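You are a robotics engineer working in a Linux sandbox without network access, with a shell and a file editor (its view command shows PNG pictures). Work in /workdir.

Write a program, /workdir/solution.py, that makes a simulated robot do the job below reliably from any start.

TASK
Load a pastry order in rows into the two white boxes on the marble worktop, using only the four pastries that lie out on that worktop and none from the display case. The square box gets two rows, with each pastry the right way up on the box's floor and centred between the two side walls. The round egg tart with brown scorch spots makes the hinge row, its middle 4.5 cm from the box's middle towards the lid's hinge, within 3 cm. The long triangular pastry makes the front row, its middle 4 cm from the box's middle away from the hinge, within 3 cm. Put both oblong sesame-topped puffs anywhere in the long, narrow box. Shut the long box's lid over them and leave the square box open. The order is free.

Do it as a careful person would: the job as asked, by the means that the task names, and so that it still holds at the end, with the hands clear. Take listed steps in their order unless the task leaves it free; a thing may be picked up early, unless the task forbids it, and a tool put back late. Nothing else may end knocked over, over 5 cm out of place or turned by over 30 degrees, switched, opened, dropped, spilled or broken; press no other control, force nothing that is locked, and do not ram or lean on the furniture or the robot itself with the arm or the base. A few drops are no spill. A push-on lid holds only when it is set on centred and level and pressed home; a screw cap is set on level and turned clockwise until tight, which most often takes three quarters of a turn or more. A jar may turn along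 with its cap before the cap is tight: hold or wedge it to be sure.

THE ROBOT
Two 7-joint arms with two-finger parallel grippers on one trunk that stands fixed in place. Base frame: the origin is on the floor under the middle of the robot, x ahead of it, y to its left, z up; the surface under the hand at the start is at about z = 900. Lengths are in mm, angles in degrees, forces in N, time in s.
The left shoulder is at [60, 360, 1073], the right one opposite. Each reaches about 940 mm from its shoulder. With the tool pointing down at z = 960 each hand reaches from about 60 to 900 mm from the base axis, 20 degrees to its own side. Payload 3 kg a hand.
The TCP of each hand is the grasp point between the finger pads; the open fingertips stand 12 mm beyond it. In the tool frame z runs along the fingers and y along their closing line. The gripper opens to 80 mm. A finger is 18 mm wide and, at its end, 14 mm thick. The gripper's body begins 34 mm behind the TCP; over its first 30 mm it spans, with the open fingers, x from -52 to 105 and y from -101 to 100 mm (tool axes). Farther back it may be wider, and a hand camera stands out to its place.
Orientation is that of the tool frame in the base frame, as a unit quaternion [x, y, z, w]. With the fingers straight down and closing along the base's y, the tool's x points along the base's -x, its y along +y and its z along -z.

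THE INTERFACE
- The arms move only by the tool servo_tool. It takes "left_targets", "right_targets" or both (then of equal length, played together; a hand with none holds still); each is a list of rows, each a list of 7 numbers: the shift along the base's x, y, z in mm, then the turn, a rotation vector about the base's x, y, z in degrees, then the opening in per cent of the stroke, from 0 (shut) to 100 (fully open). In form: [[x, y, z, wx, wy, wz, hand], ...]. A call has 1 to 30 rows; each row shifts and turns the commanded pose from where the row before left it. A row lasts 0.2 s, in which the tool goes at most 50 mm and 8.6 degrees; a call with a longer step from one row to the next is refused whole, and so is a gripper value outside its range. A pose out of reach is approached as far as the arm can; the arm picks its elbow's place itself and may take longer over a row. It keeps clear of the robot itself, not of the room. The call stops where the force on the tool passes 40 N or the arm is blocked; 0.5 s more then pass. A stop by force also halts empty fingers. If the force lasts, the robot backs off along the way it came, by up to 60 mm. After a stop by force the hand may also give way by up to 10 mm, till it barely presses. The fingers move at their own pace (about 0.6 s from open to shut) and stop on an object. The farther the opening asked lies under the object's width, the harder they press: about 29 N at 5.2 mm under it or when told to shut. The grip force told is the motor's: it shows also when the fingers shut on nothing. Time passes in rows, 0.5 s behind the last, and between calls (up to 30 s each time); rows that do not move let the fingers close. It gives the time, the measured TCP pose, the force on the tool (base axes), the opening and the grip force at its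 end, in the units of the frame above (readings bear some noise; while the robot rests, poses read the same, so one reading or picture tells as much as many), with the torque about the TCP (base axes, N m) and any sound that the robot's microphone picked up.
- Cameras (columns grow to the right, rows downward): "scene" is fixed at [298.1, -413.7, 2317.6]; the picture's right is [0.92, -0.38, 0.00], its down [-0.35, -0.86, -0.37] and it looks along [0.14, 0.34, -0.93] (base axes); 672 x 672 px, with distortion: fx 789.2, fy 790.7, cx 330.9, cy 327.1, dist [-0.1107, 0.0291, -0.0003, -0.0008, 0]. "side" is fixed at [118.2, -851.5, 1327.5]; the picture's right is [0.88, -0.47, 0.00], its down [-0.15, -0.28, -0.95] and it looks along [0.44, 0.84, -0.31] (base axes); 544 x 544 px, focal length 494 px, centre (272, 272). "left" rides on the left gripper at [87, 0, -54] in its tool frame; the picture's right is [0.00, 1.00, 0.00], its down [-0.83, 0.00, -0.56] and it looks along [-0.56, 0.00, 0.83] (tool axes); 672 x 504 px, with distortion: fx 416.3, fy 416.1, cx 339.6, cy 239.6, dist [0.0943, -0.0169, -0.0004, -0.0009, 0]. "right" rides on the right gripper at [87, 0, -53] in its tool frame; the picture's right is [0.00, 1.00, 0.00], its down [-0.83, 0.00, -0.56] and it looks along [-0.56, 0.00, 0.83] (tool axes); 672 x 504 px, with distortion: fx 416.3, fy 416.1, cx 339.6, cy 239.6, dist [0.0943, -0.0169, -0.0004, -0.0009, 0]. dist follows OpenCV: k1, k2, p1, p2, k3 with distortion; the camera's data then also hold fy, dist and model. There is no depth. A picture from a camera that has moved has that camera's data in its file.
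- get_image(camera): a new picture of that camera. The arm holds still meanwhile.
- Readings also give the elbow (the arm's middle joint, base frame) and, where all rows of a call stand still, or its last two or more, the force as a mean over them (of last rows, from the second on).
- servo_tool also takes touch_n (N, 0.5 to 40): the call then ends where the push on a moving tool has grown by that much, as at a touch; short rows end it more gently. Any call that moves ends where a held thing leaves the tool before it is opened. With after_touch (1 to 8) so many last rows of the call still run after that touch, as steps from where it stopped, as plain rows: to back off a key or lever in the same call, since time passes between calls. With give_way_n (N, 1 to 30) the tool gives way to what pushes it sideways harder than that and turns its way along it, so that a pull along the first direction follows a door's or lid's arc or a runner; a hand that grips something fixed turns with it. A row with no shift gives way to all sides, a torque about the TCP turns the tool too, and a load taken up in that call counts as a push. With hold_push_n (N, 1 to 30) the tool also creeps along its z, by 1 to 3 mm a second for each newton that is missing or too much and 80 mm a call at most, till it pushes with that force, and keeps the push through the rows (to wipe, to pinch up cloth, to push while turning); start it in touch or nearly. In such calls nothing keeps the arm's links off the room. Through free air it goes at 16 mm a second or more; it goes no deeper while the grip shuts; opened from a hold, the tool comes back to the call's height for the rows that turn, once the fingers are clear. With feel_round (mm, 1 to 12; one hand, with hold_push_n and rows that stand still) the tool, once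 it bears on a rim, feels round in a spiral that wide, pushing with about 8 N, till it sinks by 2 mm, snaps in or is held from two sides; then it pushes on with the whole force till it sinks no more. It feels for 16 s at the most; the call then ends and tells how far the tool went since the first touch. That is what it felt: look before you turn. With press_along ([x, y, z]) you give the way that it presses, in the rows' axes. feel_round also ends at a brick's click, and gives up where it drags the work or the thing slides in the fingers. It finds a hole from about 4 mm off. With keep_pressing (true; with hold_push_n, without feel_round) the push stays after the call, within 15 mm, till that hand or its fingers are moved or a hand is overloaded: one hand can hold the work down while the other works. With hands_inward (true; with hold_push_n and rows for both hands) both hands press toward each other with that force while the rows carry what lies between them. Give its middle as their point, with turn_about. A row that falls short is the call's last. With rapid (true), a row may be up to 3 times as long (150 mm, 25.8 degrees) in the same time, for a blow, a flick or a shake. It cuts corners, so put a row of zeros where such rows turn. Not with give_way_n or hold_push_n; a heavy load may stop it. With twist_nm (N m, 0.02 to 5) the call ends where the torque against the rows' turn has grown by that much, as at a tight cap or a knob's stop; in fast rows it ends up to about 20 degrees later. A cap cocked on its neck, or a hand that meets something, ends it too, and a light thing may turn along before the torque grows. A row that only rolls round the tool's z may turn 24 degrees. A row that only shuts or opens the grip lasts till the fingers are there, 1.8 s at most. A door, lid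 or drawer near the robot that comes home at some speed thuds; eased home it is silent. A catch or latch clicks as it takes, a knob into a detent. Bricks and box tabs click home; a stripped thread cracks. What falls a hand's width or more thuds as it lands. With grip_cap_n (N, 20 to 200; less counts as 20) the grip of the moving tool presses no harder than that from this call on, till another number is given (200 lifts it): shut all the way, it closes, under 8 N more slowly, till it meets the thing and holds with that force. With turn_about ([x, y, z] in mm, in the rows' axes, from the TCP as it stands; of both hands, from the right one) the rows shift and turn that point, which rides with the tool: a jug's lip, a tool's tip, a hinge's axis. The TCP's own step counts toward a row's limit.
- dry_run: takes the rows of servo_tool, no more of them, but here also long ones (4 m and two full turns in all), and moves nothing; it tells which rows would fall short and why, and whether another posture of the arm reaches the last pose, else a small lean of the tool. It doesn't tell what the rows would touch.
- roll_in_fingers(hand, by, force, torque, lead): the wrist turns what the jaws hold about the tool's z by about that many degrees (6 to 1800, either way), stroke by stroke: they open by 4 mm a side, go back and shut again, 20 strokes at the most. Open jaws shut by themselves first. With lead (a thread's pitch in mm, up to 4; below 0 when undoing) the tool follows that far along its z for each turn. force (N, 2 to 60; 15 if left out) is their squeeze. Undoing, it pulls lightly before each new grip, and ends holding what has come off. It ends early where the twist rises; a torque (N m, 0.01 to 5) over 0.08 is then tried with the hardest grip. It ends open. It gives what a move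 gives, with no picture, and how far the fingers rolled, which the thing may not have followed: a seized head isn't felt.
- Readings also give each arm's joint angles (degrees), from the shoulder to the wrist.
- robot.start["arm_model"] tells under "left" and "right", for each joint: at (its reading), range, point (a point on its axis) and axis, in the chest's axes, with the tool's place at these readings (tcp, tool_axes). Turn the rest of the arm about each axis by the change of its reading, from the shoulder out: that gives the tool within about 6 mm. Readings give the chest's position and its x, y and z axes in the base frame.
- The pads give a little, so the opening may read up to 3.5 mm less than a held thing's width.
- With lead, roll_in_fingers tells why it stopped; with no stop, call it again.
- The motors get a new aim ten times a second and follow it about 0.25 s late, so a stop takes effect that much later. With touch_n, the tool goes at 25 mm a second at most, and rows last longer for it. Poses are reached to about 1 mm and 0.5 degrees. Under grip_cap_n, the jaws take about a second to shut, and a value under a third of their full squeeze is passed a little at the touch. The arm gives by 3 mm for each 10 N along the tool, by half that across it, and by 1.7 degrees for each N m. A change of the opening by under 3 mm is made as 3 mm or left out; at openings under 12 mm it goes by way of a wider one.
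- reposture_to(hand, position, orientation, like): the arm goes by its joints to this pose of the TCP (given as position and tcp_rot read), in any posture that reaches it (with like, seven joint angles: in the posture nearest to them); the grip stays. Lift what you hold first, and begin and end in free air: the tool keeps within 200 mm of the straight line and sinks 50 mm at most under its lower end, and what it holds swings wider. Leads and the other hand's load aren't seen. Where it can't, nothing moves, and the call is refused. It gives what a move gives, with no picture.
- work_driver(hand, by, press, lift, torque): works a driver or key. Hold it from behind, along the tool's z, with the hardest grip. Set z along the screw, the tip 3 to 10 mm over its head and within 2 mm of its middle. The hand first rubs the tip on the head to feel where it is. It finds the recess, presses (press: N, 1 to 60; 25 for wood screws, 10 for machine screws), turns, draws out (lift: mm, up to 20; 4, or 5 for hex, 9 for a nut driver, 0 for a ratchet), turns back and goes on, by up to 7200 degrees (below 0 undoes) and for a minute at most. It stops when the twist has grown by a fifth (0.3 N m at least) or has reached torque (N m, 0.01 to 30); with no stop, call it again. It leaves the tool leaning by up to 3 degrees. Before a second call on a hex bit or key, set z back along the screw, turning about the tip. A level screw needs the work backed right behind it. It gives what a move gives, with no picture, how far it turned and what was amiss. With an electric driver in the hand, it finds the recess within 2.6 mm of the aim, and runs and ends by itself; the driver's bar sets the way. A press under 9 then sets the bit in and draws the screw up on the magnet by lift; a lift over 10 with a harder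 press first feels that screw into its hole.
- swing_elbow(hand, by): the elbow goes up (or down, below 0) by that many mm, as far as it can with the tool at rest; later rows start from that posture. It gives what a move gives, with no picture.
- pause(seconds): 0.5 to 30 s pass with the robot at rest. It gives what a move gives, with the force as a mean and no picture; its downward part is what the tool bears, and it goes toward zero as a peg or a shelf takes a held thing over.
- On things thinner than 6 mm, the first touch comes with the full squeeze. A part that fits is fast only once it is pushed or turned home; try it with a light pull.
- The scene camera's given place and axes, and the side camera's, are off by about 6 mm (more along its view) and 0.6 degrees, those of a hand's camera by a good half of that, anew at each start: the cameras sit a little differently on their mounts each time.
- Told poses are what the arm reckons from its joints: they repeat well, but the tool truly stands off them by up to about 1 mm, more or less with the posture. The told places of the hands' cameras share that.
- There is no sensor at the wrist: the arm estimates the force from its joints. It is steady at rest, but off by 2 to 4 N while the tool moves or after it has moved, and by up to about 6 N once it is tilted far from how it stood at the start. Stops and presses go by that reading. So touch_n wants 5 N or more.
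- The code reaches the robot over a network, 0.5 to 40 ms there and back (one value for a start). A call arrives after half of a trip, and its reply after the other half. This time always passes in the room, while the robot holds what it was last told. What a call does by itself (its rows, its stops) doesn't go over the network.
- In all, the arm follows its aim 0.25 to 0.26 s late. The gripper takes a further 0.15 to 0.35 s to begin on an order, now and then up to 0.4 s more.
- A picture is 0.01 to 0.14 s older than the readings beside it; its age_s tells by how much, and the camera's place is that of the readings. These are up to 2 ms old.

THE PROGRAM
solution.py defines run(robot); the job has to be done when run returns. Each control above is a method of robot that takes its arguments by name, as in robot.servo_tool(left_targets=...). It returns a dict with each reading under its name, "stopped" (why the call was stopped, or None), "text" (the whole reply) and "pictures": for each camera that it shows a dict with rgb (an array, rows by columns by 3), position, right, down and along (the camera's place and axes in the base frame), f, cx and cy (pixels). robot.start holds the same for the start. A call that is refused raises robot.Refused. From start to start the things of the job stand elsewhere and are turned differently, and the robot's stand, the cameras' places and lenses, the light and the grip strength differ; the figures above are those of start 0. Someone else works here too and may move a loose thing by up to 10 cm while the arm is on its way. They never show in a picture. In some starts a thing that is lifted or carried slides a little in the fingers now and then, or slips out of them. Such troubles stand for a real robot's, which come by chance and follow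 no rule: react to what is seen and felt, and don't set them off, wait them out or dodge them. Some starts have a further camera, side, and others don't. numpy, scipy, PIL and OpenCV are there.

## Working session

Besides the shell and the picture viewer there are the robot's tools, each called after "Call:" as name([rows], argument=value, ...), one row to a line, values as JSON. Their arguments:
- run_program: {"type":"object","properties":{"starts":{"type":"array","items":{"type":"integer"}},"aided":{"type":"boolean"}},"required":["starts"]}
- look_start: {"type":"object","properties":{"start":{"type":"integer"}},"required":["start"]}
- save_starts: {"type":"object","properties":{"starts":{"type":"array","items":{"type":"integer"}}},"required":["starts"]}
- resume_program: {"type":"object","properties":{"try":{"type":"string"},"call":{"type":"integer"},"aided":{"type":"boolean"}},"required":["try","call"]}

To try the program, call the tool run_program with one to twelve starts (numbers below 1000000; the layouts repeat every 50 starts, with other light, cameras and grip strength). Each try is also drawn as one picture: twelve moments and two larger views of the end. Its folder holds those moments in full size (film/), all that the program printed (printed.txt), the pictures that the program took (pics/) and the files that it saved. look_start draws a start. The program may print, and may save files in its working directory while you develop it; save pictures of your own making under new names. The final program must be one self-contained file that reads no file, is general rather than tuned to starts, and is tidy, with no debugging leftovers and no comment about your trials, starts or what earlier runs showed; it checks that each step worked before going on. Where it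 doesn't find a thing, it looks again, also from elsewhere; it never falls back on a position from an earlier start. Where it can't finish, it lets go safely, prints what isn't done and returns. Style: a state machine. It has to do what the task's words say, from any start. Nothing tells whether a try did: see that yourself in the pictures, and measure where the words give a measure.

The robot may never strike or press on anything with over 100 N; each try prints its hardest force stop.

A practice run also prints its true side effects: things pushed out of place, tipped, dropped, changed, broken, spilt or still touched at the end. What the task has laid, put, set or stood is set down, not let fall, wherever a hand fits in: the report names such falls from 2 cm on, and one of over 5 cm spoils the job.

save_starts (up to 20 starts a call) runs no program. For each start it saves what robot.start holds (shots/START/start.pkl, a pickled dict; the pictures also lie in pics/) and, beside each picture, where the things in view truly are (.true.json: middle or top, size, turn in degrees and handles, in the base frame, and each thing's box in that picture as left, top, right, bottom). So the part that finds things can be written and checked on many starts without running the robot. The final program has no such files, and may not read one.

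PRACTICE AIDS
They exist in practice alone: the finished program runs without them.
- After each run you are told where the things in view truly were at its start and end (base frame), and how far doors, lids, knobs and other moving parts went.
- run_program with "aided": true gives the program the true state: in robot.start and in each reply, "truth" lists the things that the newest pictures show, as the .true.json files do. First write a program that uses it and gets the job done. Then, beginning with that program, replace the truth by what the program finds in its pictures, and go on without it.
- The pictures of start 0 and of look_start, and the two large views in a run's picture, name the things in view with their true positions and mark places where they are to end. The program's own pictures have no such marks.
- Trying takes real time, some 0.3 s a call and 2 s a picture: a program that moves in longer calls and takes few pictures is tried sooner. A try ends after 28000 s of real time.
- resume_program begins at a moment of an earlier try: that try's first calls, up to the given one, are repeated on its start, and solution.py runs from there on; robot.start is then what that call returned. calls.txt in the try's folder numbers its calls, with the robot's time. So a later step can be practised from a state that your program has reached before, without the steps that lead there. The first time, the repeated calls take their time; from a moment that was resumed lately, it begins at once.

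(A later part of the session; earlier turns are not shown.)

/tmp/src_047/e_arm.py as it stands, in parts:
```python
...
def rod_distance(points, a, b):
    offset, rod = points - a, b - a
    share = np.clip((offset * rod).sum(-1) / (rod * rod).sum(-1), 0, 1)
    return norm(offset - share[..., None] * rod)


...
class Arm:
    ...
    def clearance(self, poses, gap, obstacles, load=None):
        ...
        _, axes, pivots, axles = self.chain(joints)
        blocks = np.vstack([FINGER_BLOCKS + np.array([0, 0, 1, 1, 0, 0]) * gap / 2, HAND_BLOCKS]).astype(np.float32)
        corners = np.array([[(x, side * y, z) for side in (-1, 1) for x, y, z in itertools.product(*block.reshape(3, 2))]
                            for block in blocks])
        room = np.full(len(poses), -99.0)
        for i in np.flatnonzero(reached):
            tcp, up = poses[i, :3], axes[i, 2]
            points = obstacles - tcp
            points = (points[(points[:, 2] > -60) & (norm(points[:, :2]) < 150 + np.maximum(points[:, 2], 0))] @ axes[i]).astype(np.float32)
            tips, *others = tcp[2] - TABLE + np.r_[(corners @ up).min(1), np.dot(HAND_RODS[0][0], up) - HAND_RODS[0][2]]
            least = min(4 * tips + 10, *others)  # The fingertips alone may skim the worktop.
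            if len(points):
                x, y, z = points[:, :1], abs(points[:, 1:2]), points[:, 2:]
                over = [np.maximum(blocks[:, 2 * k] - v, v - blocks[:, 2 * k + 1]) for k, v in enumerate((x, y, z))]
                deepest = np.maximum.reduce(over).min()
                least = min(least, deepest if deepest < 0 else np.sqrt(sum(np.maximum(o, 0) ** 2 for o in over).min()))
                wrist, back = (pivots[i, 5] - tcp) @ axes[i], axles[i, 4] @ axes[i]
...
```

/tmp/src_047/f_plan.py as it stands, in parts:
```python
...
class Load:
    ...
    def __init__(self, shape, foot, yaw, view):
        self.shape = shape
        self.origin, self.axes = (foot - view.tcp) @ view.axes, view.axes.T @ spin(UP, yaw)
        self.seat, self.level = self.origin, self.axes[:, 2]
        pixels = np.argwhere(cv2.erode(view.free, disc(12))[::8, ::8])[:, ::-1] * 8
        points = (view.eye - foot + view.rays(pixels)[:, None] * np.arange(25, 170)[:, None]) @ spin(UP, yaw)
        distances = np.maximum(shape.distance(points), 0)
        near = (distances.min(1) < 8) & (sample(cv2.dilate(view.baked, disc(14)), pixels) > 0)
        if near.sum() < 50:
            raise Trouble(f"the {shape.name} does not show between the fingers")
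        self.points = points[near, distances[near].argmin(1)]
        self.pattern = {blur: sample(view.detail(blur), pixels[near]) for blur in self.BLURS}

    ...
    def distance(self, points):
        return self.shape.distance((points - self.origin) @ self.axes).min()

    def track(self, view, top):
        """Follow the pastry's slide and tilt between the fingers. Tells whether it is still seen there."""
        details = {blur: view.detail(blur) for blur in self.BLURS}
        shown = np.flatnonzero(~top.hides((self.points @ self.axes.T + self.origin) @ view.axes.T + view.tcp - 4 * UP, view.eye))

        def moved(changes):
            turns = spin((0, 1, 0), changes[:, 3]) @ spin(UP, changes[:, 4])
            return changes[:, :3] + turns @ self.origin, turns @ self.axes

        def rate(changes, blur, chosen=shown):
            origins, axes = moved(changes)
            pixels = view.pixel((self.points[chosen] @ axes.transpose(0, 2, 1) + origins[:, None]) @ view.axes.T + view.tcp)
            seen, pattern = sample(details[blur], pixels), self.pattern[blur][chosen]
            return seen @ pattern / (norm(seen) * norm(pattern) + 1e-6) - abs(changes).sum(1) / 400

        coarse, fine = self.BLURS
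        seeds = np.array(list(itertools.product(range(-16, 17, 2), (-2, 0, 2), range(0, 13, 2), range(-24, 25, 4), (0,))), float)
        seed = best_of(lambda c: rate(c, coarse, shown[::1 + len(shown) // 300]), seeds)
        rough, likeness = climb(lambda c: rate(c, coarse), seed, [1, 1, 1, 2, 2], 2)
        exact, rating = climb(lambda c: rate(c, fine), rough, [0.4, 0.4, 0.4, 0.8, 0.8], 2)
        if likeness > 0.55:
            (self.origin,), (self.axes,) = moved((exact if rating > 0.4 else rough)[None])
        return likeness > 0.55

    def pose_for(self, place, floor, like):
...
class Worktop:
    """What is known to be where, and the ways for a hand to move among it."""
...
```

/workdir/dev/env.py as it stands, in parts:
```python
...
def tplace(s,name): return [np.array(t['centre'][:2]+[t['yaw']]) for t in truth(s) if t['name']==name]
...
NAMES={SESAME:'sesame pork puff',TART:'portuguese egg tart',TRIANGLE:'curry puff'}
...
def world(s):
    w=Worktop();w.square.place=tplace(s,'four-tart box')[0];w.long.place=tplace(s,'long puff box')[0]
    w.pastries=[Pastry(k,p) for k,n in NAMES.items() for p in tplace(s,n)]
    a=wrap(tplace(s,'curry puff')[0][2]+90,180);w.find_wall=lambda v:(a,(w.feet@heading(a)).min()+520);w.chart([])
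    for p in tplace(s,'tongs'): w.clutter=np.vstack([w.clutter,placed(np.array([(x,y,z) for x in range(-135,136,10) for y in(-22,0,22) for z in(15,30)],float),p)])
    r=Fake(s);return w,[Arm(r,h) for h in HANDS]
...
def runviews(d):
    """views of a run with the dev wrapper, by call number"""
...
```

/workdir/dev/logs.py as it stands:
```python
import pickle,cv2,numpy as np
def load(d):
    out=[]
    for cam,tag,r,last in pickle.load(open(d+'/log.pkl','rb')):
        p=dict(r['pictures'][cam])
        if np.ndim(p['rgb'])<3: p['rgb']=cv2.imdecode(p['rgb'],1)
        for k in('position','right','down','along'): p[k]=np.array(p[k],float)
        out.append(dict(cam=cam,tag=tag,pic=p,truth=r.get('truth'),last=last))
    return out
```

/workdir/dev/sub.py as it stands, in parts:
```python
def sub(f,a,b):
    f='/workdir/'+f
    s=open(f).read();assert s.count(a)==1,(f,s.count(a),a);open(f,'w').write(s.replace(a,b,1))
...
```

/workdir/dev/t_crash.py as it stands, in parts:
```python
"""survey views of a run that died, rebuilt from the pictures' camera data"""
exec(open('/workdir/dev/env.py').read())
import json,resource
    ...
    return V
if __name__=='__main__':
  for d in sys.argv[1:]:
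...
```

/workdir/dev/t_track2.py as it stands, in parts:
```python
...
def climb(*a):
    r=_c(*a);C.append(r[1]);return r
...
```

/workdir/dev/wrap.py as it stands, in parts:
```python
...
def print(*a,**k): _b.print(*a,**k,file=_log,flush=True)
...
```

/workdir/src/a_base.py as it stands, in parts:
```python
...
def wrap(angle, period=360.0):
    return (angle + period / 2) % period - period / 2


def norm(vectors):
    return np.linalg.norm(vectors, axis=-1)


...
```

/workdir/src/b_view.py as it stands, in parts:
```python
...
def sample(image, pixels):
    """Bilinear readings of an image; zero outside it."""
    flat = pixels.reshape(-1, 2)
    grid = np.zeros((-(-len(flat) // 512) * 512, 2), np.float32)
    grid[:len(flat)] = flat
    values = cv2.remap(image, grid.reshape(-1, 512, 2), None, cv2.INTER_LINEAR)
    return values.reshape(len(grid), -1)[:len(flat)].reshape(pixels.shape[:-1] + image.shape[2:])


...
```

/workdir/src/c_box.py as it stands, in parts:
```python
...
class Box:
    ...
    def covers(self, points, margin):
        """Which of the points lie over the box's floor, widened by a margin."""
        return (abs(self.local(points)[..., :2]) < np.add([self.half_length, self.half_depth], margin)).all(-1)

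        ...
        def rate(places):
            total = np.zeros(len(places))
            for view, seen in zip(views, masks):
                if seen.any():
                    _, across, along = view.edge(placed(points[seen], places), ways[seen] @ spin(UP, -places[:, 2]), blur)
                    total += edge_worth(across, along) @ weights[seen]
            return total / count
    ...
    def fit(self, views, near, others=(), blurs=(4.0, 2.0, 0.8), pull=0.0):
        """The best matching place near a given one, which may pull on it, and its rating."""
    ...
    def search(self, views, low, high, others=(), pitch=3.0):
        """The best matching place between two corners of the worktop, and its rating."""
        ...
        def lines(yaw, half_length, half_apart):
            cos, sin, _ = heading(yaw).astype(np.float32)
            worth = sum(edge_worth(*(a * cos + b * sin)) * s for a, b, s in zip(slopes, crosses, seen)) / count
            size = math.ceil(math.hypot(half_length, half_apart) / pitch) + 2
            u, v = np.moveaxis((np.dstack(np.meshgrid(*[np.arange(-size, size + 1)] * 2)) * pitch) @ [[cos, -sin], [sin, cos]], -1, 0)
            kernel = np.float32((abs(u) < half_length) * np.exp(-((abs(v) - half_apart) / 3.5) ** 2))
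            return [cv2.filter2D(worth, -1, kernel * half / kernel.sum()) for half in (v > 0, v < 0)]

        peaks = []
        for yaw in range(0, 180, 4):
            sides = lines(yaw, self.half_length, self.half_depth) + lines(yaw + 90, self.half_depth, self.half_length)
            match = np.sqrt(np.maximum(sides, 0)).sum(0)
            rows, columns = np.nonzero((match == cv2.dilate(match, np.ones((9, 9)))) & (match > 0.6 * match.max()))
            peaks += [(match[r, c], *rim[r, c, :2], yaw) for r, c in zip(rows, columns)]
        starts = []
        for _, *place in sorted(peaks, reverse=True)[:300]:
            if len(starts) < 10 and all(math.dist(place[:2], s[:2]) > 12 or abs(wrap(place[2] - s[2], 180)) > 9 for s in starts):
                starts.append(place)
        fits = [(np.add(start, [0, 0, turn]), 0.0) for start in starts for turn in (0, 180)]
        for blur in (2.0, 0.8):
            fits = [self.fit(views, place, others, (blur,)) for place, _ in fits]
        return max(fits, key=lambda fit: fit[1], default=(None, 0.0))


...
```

```bash
cd /workdir; export OMP_NUM_THREADS=1 OPENBLAS_NUM_THREADS=1; sed -i 's|grid = np.zeros((-(-len(flat) // 512) \* 512, 2), np.float32)|grid = np.zeros(((len(flat) // 512 + 1) * 512, 2), np.float32)|' src/b_view.py; ls -la /tmp/tr_*; for i in 0 1; do [ -f /tmp/tr_$i.pkl ] || { python dev/t_track2.py $i 4 & python dev/t_track2.py $((i+2)) 4; wait; }; done 2>&1 | tail -3
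cat > /tmp/a.py <<'E'
import pickle,glob,numpy as np
R=sum((pickle.load(open(f,'rb')) for f in glob.glob('/tmp/tr_*.pkl')),[])
good=[r for r in R if r['slid']<=6 and r['tilt']<=8];bad=[r for r in R if r['slid']>12 or r['tilt']>20]
print(len(R),len(good),len(bad))
for k in('ses','egg','tri'):
    for f in('coarse','fine','lost','agree'): print(k,f,np.percentile([r[f] for r in good if r['k']==k],[0,0.5,1,2,10,50,90,98,99,100]).round(2))
P=lambda r:print(*r.values())
print('bad, coarse>.4');[P(r) for r in bad if r['coarse']>0.4]
print('good low');[P(r) for r in good if r['coarse']<0.7 or r['fine']<0.4 or r['lost']>0.12]
print('mid');[P(r) for r in R if r not in good and r not in bad]
E
python /tmp/a.py
```

```text
-rw-r--r-- 1 agent agent 78064 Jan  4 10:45 /tmp/tr_0.pkl
  ret = ret.dtype.type(ret / rcount)
411 135.59932589530945
411 138.70507979393005
1653 1608 35
ses coarse [0.59 0.68 0.68 0.74 0.83 0.95 0.99 0.99 1.   1.  ]
ses fine [0.14 0.62 0.63 0.67 0.77 0.88 0.96 0.98 0.98 0.98]
ses lost [0.   0.   0.   0.   0.   0.02 0.08 0.18 0.22 0.37]
ses agree [0.65 0.77 0.8  0.83 0.91 0.98 0.99 1.   1.   1.  ]
egg coarse [0.82 0.88 0.88 0.89 0.94 0.98 1.   1.   1.   1.  ]
egg fine [0.53 0.54 0.55 0.58 0.73 0.9  0.97 0.98 0.99 0.99]
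egg lost [0.   0.   0.   0.   0.   0.   0.02 0.03 0.04 0.11]
egg agree [0.89 0.93 0.95 0.95 0.98 0.99 1.   1.   1.   1.  ]
tri coarse [0.75 0.84 0.85 0.86 0.94 0.97 0.99 0.99 0.99 1.  ]
tri fine [0.53 0.59 0.64 0.66 0.77 0.89 0.95 0.97 0.97 0.98]
tri lost [0.   0.   0.   0.   0.01 0.01 0.06 0.12 0.19 0.44]
tri agree [0.6  0.75 0.83 0.9  0.94 0.98 0.99 1.   1.   1.  ]
bad, coarse>.4
020_start15 602 tri 0.91 0.67 True False 16 0 5.0 0.01 0.97
020_start15 707 tri 0.89 0.65 True False 16 0 3.6 0.01 0.97
040_start26 493 tri 0.43 0.12 False True 12 55 10.9 0.45 0.56
049_start2 558 ses 0.6 0.1 True True 17 66 32.6 0.0 0.9
049_start2 561 ses 0.64 0.16 True True 17 67 32.5 0.0 0.89
049_start2 564 ses 0.63 0.09 True True 19 79 33.5 0.01 0.89
049_start2 567 ses 0.65 0.09 True True 19 82 32.2 0.01 0.89
020_start0 259 tri 0.9 0.67 True False 16 0 8.5 0.01 0.98
020_start0 261 tri 0.54 0.24 False False 70 0 60.0 0.61 0.41
020_start0 352 egg 0.89 0.77 True False 14 0 1.7 0.02 0.93
020_start0 405 egg 0.87 0.69 True False 14 0 2.1 0.01 0.94
020_start11 255 tri 0.52 0.16 False True 70 0 70.4 0.79 0.27
020_start15 626 tri 0.9 0.65 True False 16 0 3.9 0.01 0.96
020_start15 674 tri 0.9 0.7 True False 14 0 2.4 0.01 0.97
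020_start15 729 tri 0.89 0.65 True False 16 0 4.0 0.01 0.97
026_start15 329 tri 0.42 0.08 False True 15 60 14.5 0.42 0.64
028_start15 347 tri 0.9 0.66 True False 14 0 3.4 0.01 0.97
028_start15 349 tri 0.53 0.21 False False 68 0 56.9 0.59 0.44
031_start2 387 ses 0.49 0.07 False True 14 56 11.7 0.12 0.83
049_start2 146 ses 0.87 0.71 True False 50 6 37.3 0.02 0.98
020_start0 378 egg 0.9 0.79 True False 16 0 4.0 0.01 0.95
020_start15 650 tri 0.93 0.73 True False 15 0 5.5 0.0 0.98
028_start15 397 tri 0.57 0.19 True True 68 0 60.1 0.4 0.64
good low
022_start0 135 ses 0.68 0.88 True True 1 0 2.5 0.02 0.98
031_start18 326 tri 0.84 0.59 True True 1 0 0.7 0.44 0.6
031_start18 329 tri 0.86 0.53 True True 1 0 0.8 0.17 0.84
034_start3 132 ses 0.94 0.9 True True 1 0 0.7 0.19 0.84
034_start35 133 ses 0.9 0.84 True True 1 0 0.6 0.16 0.86
034_start35 136 ses 0.82 0.78 True True 1 0 1.2 0.15 0.85
034_start35 139 ses 0.81 0.73 True True 1 0 1.1 0.13 0.87
034_start6 148 ses 0.79 0.73 True True 0 0 0.8 0.25 0.79
034_start6 425 ses 0.9 0.82 True True 1 0 1.2 0.22 0.8
034_start6 679 ses 0.91 0.83 True True 0 0 1.3 0.22 0.81
037_start6 148 ses 0.86 0.89 True True 0 0 1.4 0.18 0.83
040_start13 132 ses 0.95 0.91 True True 0 0 0.5 0.14 0.88
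040_start13 135 ses 0.94 0.86 True True 1 0 1.1 0.15 0.86
040_start26 232 ses 0.97 0.91 True True 1 0 1.2 0.13 0.89
046_start4 147 ses 0.59 0.17 True True 2 2 3.5 0.01 0.97
048_start33 313 tri 0.94 0.74 True True 0 0 0.6 0.2 0.82
048_start38 348 tri 0.98 0.84 True True 1 0 0.6 0.14 0.87
049_start32 352 tri 0.95 0.65 True True 1 0 0.5 0.36 0.68
020_start15 349 ses 0.69 0.72 True True 0 0 0.8 0.02 0.94
029_start9 136 ses 0.98 0.91 True True 1 0 1.0 0.13 0.89
031_start18 196 ses 0.67 0.83 True True 1 0 0.8 0.14 0.88
031_start18 199 ses 0.68 0.83 True True 0 0 0.3 0.13 0.89
031_start18 202 ses 0.68 0.82 True True 1 0 1.2 0.11 0.9
031_start18 205 ses 0.68 0.81 True True 1 0 0.5 0.19 0.84
031_start18 208 ses 0.68 0.83 True True 1 0 0.8 0.11 0.91
031_start18 211 ses 0.68 0.84 True True 0 0 0.3 0.09 0.92
031_start35 133 ses 0.86 0.85 True True 1 0 0.8 0.16 0.86
031_start35 136 ses 0.81 0.8 True True 1 0 0.8 0.15 0.86
034_start11 192 ses 0.96 0.78 True True 1 0 1.2 0.15 0.86
034_start11 195 ses 0.95 0.82 True True 1 0 1.0 0.16 0.86
034_start11 198 ses 0.79 0.74 True True 1 1 0.9 0.27 0.76
034_start12 160 ses 0.83 0.21 True True 4 8 3.2 0.0 0.98
034_start6 353 ses 0.91 0.87 True True 0 0 0.6 0.14 0.87
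034_start6 356 ses 0.91 0.85 True True 0 0 1.2 0.14 0.88
034_start6 359 ses 0.89 0.78 True True 0 0 1.7 0.13 0.89
034_start6 362 ses 0.73 0.65 True True 1 0 1.9 0.28 0.75
034_start6 479 ses 0.9 0.83 True True 1 0 1.8 0.2 0.82
034_start6 482 ses 0.86 0.76 True True 1 0 1.9 0.27 0.77
034_start6 613 ses 0.9 0.83 True True 1 0 1.2 0.22 0.81
034_start6 616 ses 0.85 0.8 True True 1 0 1.3 0.25 0.78
037_start6 221 ses 0.74 0.7 True True 1 0 1.0 0.17 0.85
037_start6 228 ses 0.83 0.74 True True 1 0 1.2 0.14 0.88
037_start6 231 ses 0.79 0.72 True True 1 0 0.5 0.17 0.85
040_start13 195 ses 0.89 0.86 True True 1 0 1.2 0.19 0.83
040_start13 198 ses 0.92 0.84 True True 1 0 0.7 0.26 0.77
040_start13 201 ses 0.94 0.82 True True 0 0 0.6 0.18 0.85
048_start31 204 ses 0.94 0.82 True True 1 0 1.0 0.13 0.89
020_start15 416 ses 0.67 0.63 True True 2 5 3.5 0.05 0.92
034_start11 133 ses 0.87 0.81 True True 0 0 1.0 0.15 0.86
034_start6 286 ses 0.75 0.74 True True 1 1 1.6 0.13 0.88
034_start6 289 ses 0.73 0.14 True True 1 0 4.8 0.37 0.65
034_start6 545 ses 0.96 0.88 True True 0 0 0.5 0.15 0.87
034_start6 548 ses 0.89 0.81 True True 0 0 0.5 0.21 0.81
034_start6 551 ses 0.87 0.79 True True 1 0 1.1 0.21 0.81
046_start26 332 tri 0.92 0.64 True True 0 0 0.5 0.19 0.83
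049_start57 322 tri 0.98 0.79 True True 1 0 1.6 0.27 0.76
mid
040_start26 491 tri 0.79 0.49 True True 3 11 1.9 0.02 0.96
026_start8 201 ses 0.78 0.24 True True 2 13 4.0 0.01 0.96
040_start26 343 tri 0.8 0.49 True True 3 11 1.7 0.02 0.96
040_start26 442 tri 0.94 0.72 True True 2 11 1.5 0.01 0.98
040_start26 539 tri 0.93 0.69 True True 3 11 2.9 0.01 0.98
040_start26 390 tri 0.82 0.55 True True 4 11 1.6 0.01 0.97
040_start26 588 tri 0.79 0.52 True True 3 10 2.1 0.01 0.94
048_start27 138 ses 0.81 0.63 True True 3 10 3.3 0.04 0.94
048_start27 141 ses 0.82 0.64 True True 3 10 3.5 0.05 0.93
048_start27 144 ses 0.55 0.16 True True 3 10 13.5 0.06 0.88
```

```bash
cd /workdir; export OMP_NUM_THREADS=1 OPENBLAS_NUM_THREADS=1
cat > dev/t_search.py <<'E'
"""box search on every survey of the runs: python dev/t_search.py RUN.."""
exec(open('/workdir/dev/env.py').read())
import os
if os.environ.get('V'): exec(open(os.environ['V']).read())
def surveys(d):
    out=[];last=None
    for n,l in runviews(d).items():
        if l.tag=='survey':
            if last!='survey': out.append([])
            out[-1].append(l)
        last=l.tag
    return out
def tbox(L,s,name):
    T=[t for l in L for t in l.truth if t['name']==name]
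    return np.array([*T[0].get('centre',T[0].get('top'))[:2],T[0]['yaw']],float) if T else tplace(s,name)[0]
if __name__=='__main__':
  for d in sys.argv[1:]:
    s=int(d.split('start')[1])%50
    for L in surveys(d):
        V=[l() for l in L];top=Worktop();places=np.array([p[:2] for n in NAMES.values() for p in tplace(s,n)]);line=f'{d} {L[0].n} n={len(V)}'
        for i,(box,name) in enumerate(zip(top.boxes,('four-tart box','long puff box'))):
            F=[];old=box.fit;box.fit=lambda *a:(F.append(old(*a)),F[-1])[1]
            box.place,r=box.search(V,places.min(0)-250,places.max(0)+350,top.boxes[:i]);t=tbox(L,s,name);F=F[len(F)//2:]
            e=box.place-t;e[2]=wrap(e[2]);right=[math.dist(p[:2],t[:2])<8 and abs(wrap(p[2]-t[2],180))<5 for p,_ in F]
            line+=f' | {"BAD "*int(norm(e)>5)}err {norm(e):.0f} r {r:.2f} true {old(V,t,top.boxes[:i],(2.0,0.8))[1]:.2f} rank {right.index(True)//2 if any(right) else None} rival {max([q for (p,q) in F if math.dist(p[:2],t[:2])>8 or abs(wrap(p[2]-t[2]))>5]):.2f}'
        print(line,flush=True)
E
python dev/t_search.py 049_start2 049_start12 049_start14 049_start23 049_start32 049_start34 & python dev/t_search.py $(cd runs; ls -d 048_* 049_start5* | grep -v -E "048_start3[24]"); wait
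```

```text
049_start2 11 n=16 | err 1 r 0.42 true 0.42 rank 0 rival 0.34 | err 1 r 0.42 true 0.42 rank 0 rival 0.26
048_start27 7 n=16 | err 2 r 0.49 true 0.49 rank 0 rival 0.34 | err 2 r 0.45 true 0.45 rank 0 rival 0.30
049_start2 179 n=15 | err 1 r 0.44 true 0.43 rank 0 rival 0.36 | err 1 r 0.39 true 0.39 rank 0 rival 0.25
048_start28 11 n=15 | err 2 r 0.48 true 0.48 rank 1 rival 0.35 | err 2 r 0.43 true 0.43 rank 0 rival 0.27
049_start2 276 n=13 | err 1 r 0.47 true 0.47 rank 0 rival 0.39 | err 0 r 0.42 true 0.42 rank 3 rival 0.22
048_start29 11 n=16 | err 1 r 0.50 true 0.49 rank 0 rival 0.36 | err 1 r 0.44 true 0.44 rank 0 rival 0.28
049_start2 353 n=13 | err 1 r 0.46 true 0.46 rank 0 rival 0.37 | err 1 r 0.37 true 0.37 rank 2 rival 0.24
049_start2 430 n=12 | err 0 r 0.47 true 0.47 rank 0 rival 0.37 | err 1 r 0.42 true 0.42 rank 1 rival 0.24
048_start30 7 n=15 | err 2 r 0.47 true 0.47 rank 1 rival 0.38 | err 1 r 0.43 true 0.43 rank 0 rival 0.27
049_start12 7 n=16 | err 1 r 0.48 true 0.48 rank 0 rival 0.32 | err 0 r 0.48 true 0.48 rank 0 rival 0.27
048_start31 7 n=16 | err 1 r 0.48 true 0.47 rank 0 rival 0.33 | err 1 r 0.46 true 0.46 rank 0 rival 0.27
049_start14 7 n=17 | err 1 r 0.46 true 0.46 rank 1 rival 0.40 | err 1 r 0.43 true 0.44 rank 0 rival 0.27
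048_start33 7 n=16 | err 2 r 0.52 true 0.52 rank 0 rival 0.36 | err 2 r 0.42 true 0.42 rank 0 rival 0.26
048_start37 7 n=15 | err 3 r 0.46 true 0.46 rank 1 rival 0.34 | err 4 r 0.45 true 0.45 rank 0 rival 0.30
049_start23 7 n=16 | err 1 r 0.53 true 0.53 rank 0 rival 0.41 | err 2 r 0.43 true 0.43 rank 0 rival 0.27
049_start32 7 n=15 | err 1 r 0.49 true 0.48 rank 1 rival 0.38 | err 1 r 0.52 true 0.52 rank 0 rival 0.28
048_start38 11 n=16 | err 2 r 0.52 true 0.52 rank 1 rival 0.40 | err 1 r 0.52 true 0.52 rank 0 rival 0.30
049_start34 11 n=17 | err 2 r 0.48 true 0.48 rank 1 rival 0.37 | err 1 r 0.45 true 0.45 rank 0 rival 0.28
048_start39 7 n=17 | err 1 r 0.51 true 0.51 rank 1 rival 0.39 | err 1 r 0.43 true 0.44 rank 0 rival 0.29
049_start51 7 n=15 | err 2 r 0.50 true 0.50 rank 1 rival 0.38 | err 0 r 0.51 true 0.51 rank 0 rival 0.30
049_start53 7 n=15 | err 2 r 0.43 true 0.43 rank 1 rival 0.32 | err 1 r 0.46 true 0.46 rank 0 rival 0.27
049_start55 7 n=17 | err 1 r 0.48 true 0.48 rank 0 rival 0.35 | err 1 r 0.49 true 0.49 rank 0 rival 0.30
049_start57 7 n=16 | err 2 r 0.51 true 0.51 rank 0 rival 0.41 | err 1 r 0.49 true 0.49 rank 0 rival 0.31
```

```bash
cd /workdir; export OMP_NUM_THREADS=1 OPENBLAS_NUM_THREADS=1
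cat > /tmp/e.py <<'E'
import sys;sys.path.insert(0,'/workdir/dev')
from sub import sub
sub('src/f_plan.py','''        exact, rating = climb(lambda c: rate(c, fine), rough, [0.4, 0.4, 0.4, 0.8, 0.8], 2)
        if likeness > 0.55:
            (self.origin,), (self.axes,) = moved((exact if rating > 0.4 else rough)[None])
        return likeness > 0.55
''','''        exact, rating = max((climb(lambda c: rate(c, fine), start, [0.4, 0.4, 0.4, 0.8, 0.8], 2) for start in (rough, 0 * rough)),
                            key=lambda fit: fit[1])
        self.recognised = rating > 0.4 or likeness > 0.75
        if self.recognised:
            (self.origin,), (self.axes,) = moved((exact if rating > 0.4 else rough)[None])
        return self.recognised
''')
sub('src/f_plan.py','''        self.seat, self.level = self.origin, self.axes[:, 2]
''','''        self.seat, self.level, self.recognised = self.origin, self.axes[:, 2], True
''')
sub('src/f_plan.py','''        return self.shape.distance((points - self.origin) @ self.axes).min()
''','''        """Least distance from points in the tool frame; a pastry that looks different may have swung down."""
        least = self.shape.distance((points - self.origin) @ self.axes).min()
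        if not self.recognised:
            least = min(least, rod_distance(points, np.zeros(3), self.level * (8 - self.shape.size[0] / 2)).min() - 28)
        return least
''')
sub('src/e_arm.py','(points[:, 2] > -60) & (norm','(points[:, 2] > -100) & (norm')
sub('src/c_box.py','''        peaks = []
''','''        peaks, vacant = [], ~np.any([other.covers(rim, self.half_depth - 15) for other in others], axis=0)
''')
sub('src/c_box.py','match = np.sqrt(np.maximum(sides, 0)).sum(0)','match = np.sqrt(np.maximum(sides, 0)).sum(0) * vacant')
sub('src/c_box.py','if len(starts) < 10 and','if len(starts) < 12 and')
E
python /tmp/e.py; rm /tmp/tr_*; (python dev/t_track2.py 0 2 & python dev/t_track2.py 1 2; wait) 2>&1 | tail -2
cat > /tmp/a.py <<'E'
import pickle,glob,numpy as np
R=sum((pickle.load(open(f,'rb')) for f in glob.glob('/tmp/tr_*.pkl')),[])
good=[r for r in R if r['slid']<=6 and r['tilt']<=8];bad=[r for r in R if r['slid']>12 or r['tilt']>20]
print(len(R),len(good),len(bad))
for k in('ses','egg','tri'):
    for f in('fine','err'): print(k,f,np.percentile([r[f] for r in good if r['k']==k],[0,0.5,1,2,10,50,90,98,99,100]).round(2))
P=lambda r:print(*r.values())
print('missed');[P(r) for r in bad if r['ok'] and r['steady']]
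print('alarm');[P(r) for r in good if not(r['ok'] and r['steady']) or r['fine']<0.4]
print('mid');[P(r) for r in R if r not in good and r not in bad]
E
python /tmp/a.py
```

```text
831 283.1632492542267
822 300.76111817359924
1653 1608 35
ses fine [0.12 0.62 0.63 0.67 0.78 0.88 0.96 0.98 0.98 0.98]
ses err [0.1 0.1 0.2 0.2 0.4 0.8 1.4 1.9 2.2 3.5]
egg fine [0.53 0.54 0.55 0.58 0.73 0.9  0.97 0.98 0.99 0.99]
egg err [0.2  0.2  0.2  0.2  0.4  0.8  1.5  2.15 2.44 4.1 ]
tri fine [0.53 0.59 0.63 0.66 0.77 0.88 0.95 0.97 0.97 0.98]
tri err [0.   0.1  0.19 0.2  0.3  0.7  1.1  1.4  1.61 1.9 ]
missed
alarm
034_start6 286 ses 0.71 0.12 True True 1 1 0.6 0.14 0.88
034_start6 289 ses 0.72 0.14 True True 1 0 0.5 0.4 0.65
046_start4 147 ses 0.61 0.13 True True 2 2 1.8 0.0 1.0
mid
026_start8 201 ses 0.78 0.24 True True 2 13 4.0 0.01 0.96
040_start26 343 tri 0.8 0.49 True True 3 11 1.7 0.02 0.96
040_start26 442 tri 0.94 0.72 True True 2 11 1.5 0.01 0.98
040_start26 539 tri 0.93 0.69 True True 3 11 2.9 0.01 0.98
040_start26 390 tri 0.82 0.55 True True 4 11 1.6 0.01 0.97
040_start26 491 tri 0.79 0.49 True True 3 11 1.9 0.02 0.96
040_start26 588 tri 0.79 0.52 True True 3 10 2.1 0.01 0.94
048_start27 138 ses 0.81 0.63 True True 3 10 3.2 0.03 0.94
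048_start27 141 ses 0.82 0.64 True True 3 10 3.6 0.04 0.93
048_start27 144 ses 0.55 0.16 True True 3 10 4.5 0.04 0.94
```

```bash
cd /workdir; dev/mk ''; cat dev/rep.py
```

```text
undefined {'tocsr', 'trouble', 'col'} unused set() long [737]
built
"""short report of runs: python dev/rep.py 020"""
import sys,glob,re
for d in sorted(glob.glob(f'/workdir/runs/{sys.argv[1]}*'),key=lambda d:int(d.split('start')[1])):
    L=open(d+'/out.txt').read().split('\n');o=[]
    for l in L:
        w=l.split()
        if not w: continue
        if w[0] in('SURVEY','PUT_BACK','RECOVER','MAKE_ROOM','SHUT','CHECK'): o.append(w[0]+'@'+w[2])
        elif w[0]=='move': m=re.search(r'move (...).*? (boxed|LIFT|PUSH|DRAG) (.)\w+ (\(.*?\)) cost (\S+) (\S+)',l);o.append(f"{m[1]}{'' if m[2]=='boxed' else m[2]}:{m[3]}{m[4].replace(' ','')}c{float(m[5])+float(m[6]):.0f}")
        elif w[0] in('sight','track','in_place','sink') and w[2]=='False': o.append('!'+w[0]+w[1])
        elif w[0]=='lid': o.append('lid'+w[2]+w[3])
        elif w[0]=='STOP' and 'left the' not in l and 'held' not in l: o.append('stop')
        elif w[0]=='SOUND': o.append('thud')
        elif w[0].endswith(':') or w[0] in('Not','Traceback'): o.append('<'+l[:110]+'>')
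        elif w[0]=='END': o.append(f't{float(w[4]):.0f} cpu{float(w[6]):.0f} '+''.join(w[8:9]))
    print(d.split('/')[-1],' '.join(o))
```

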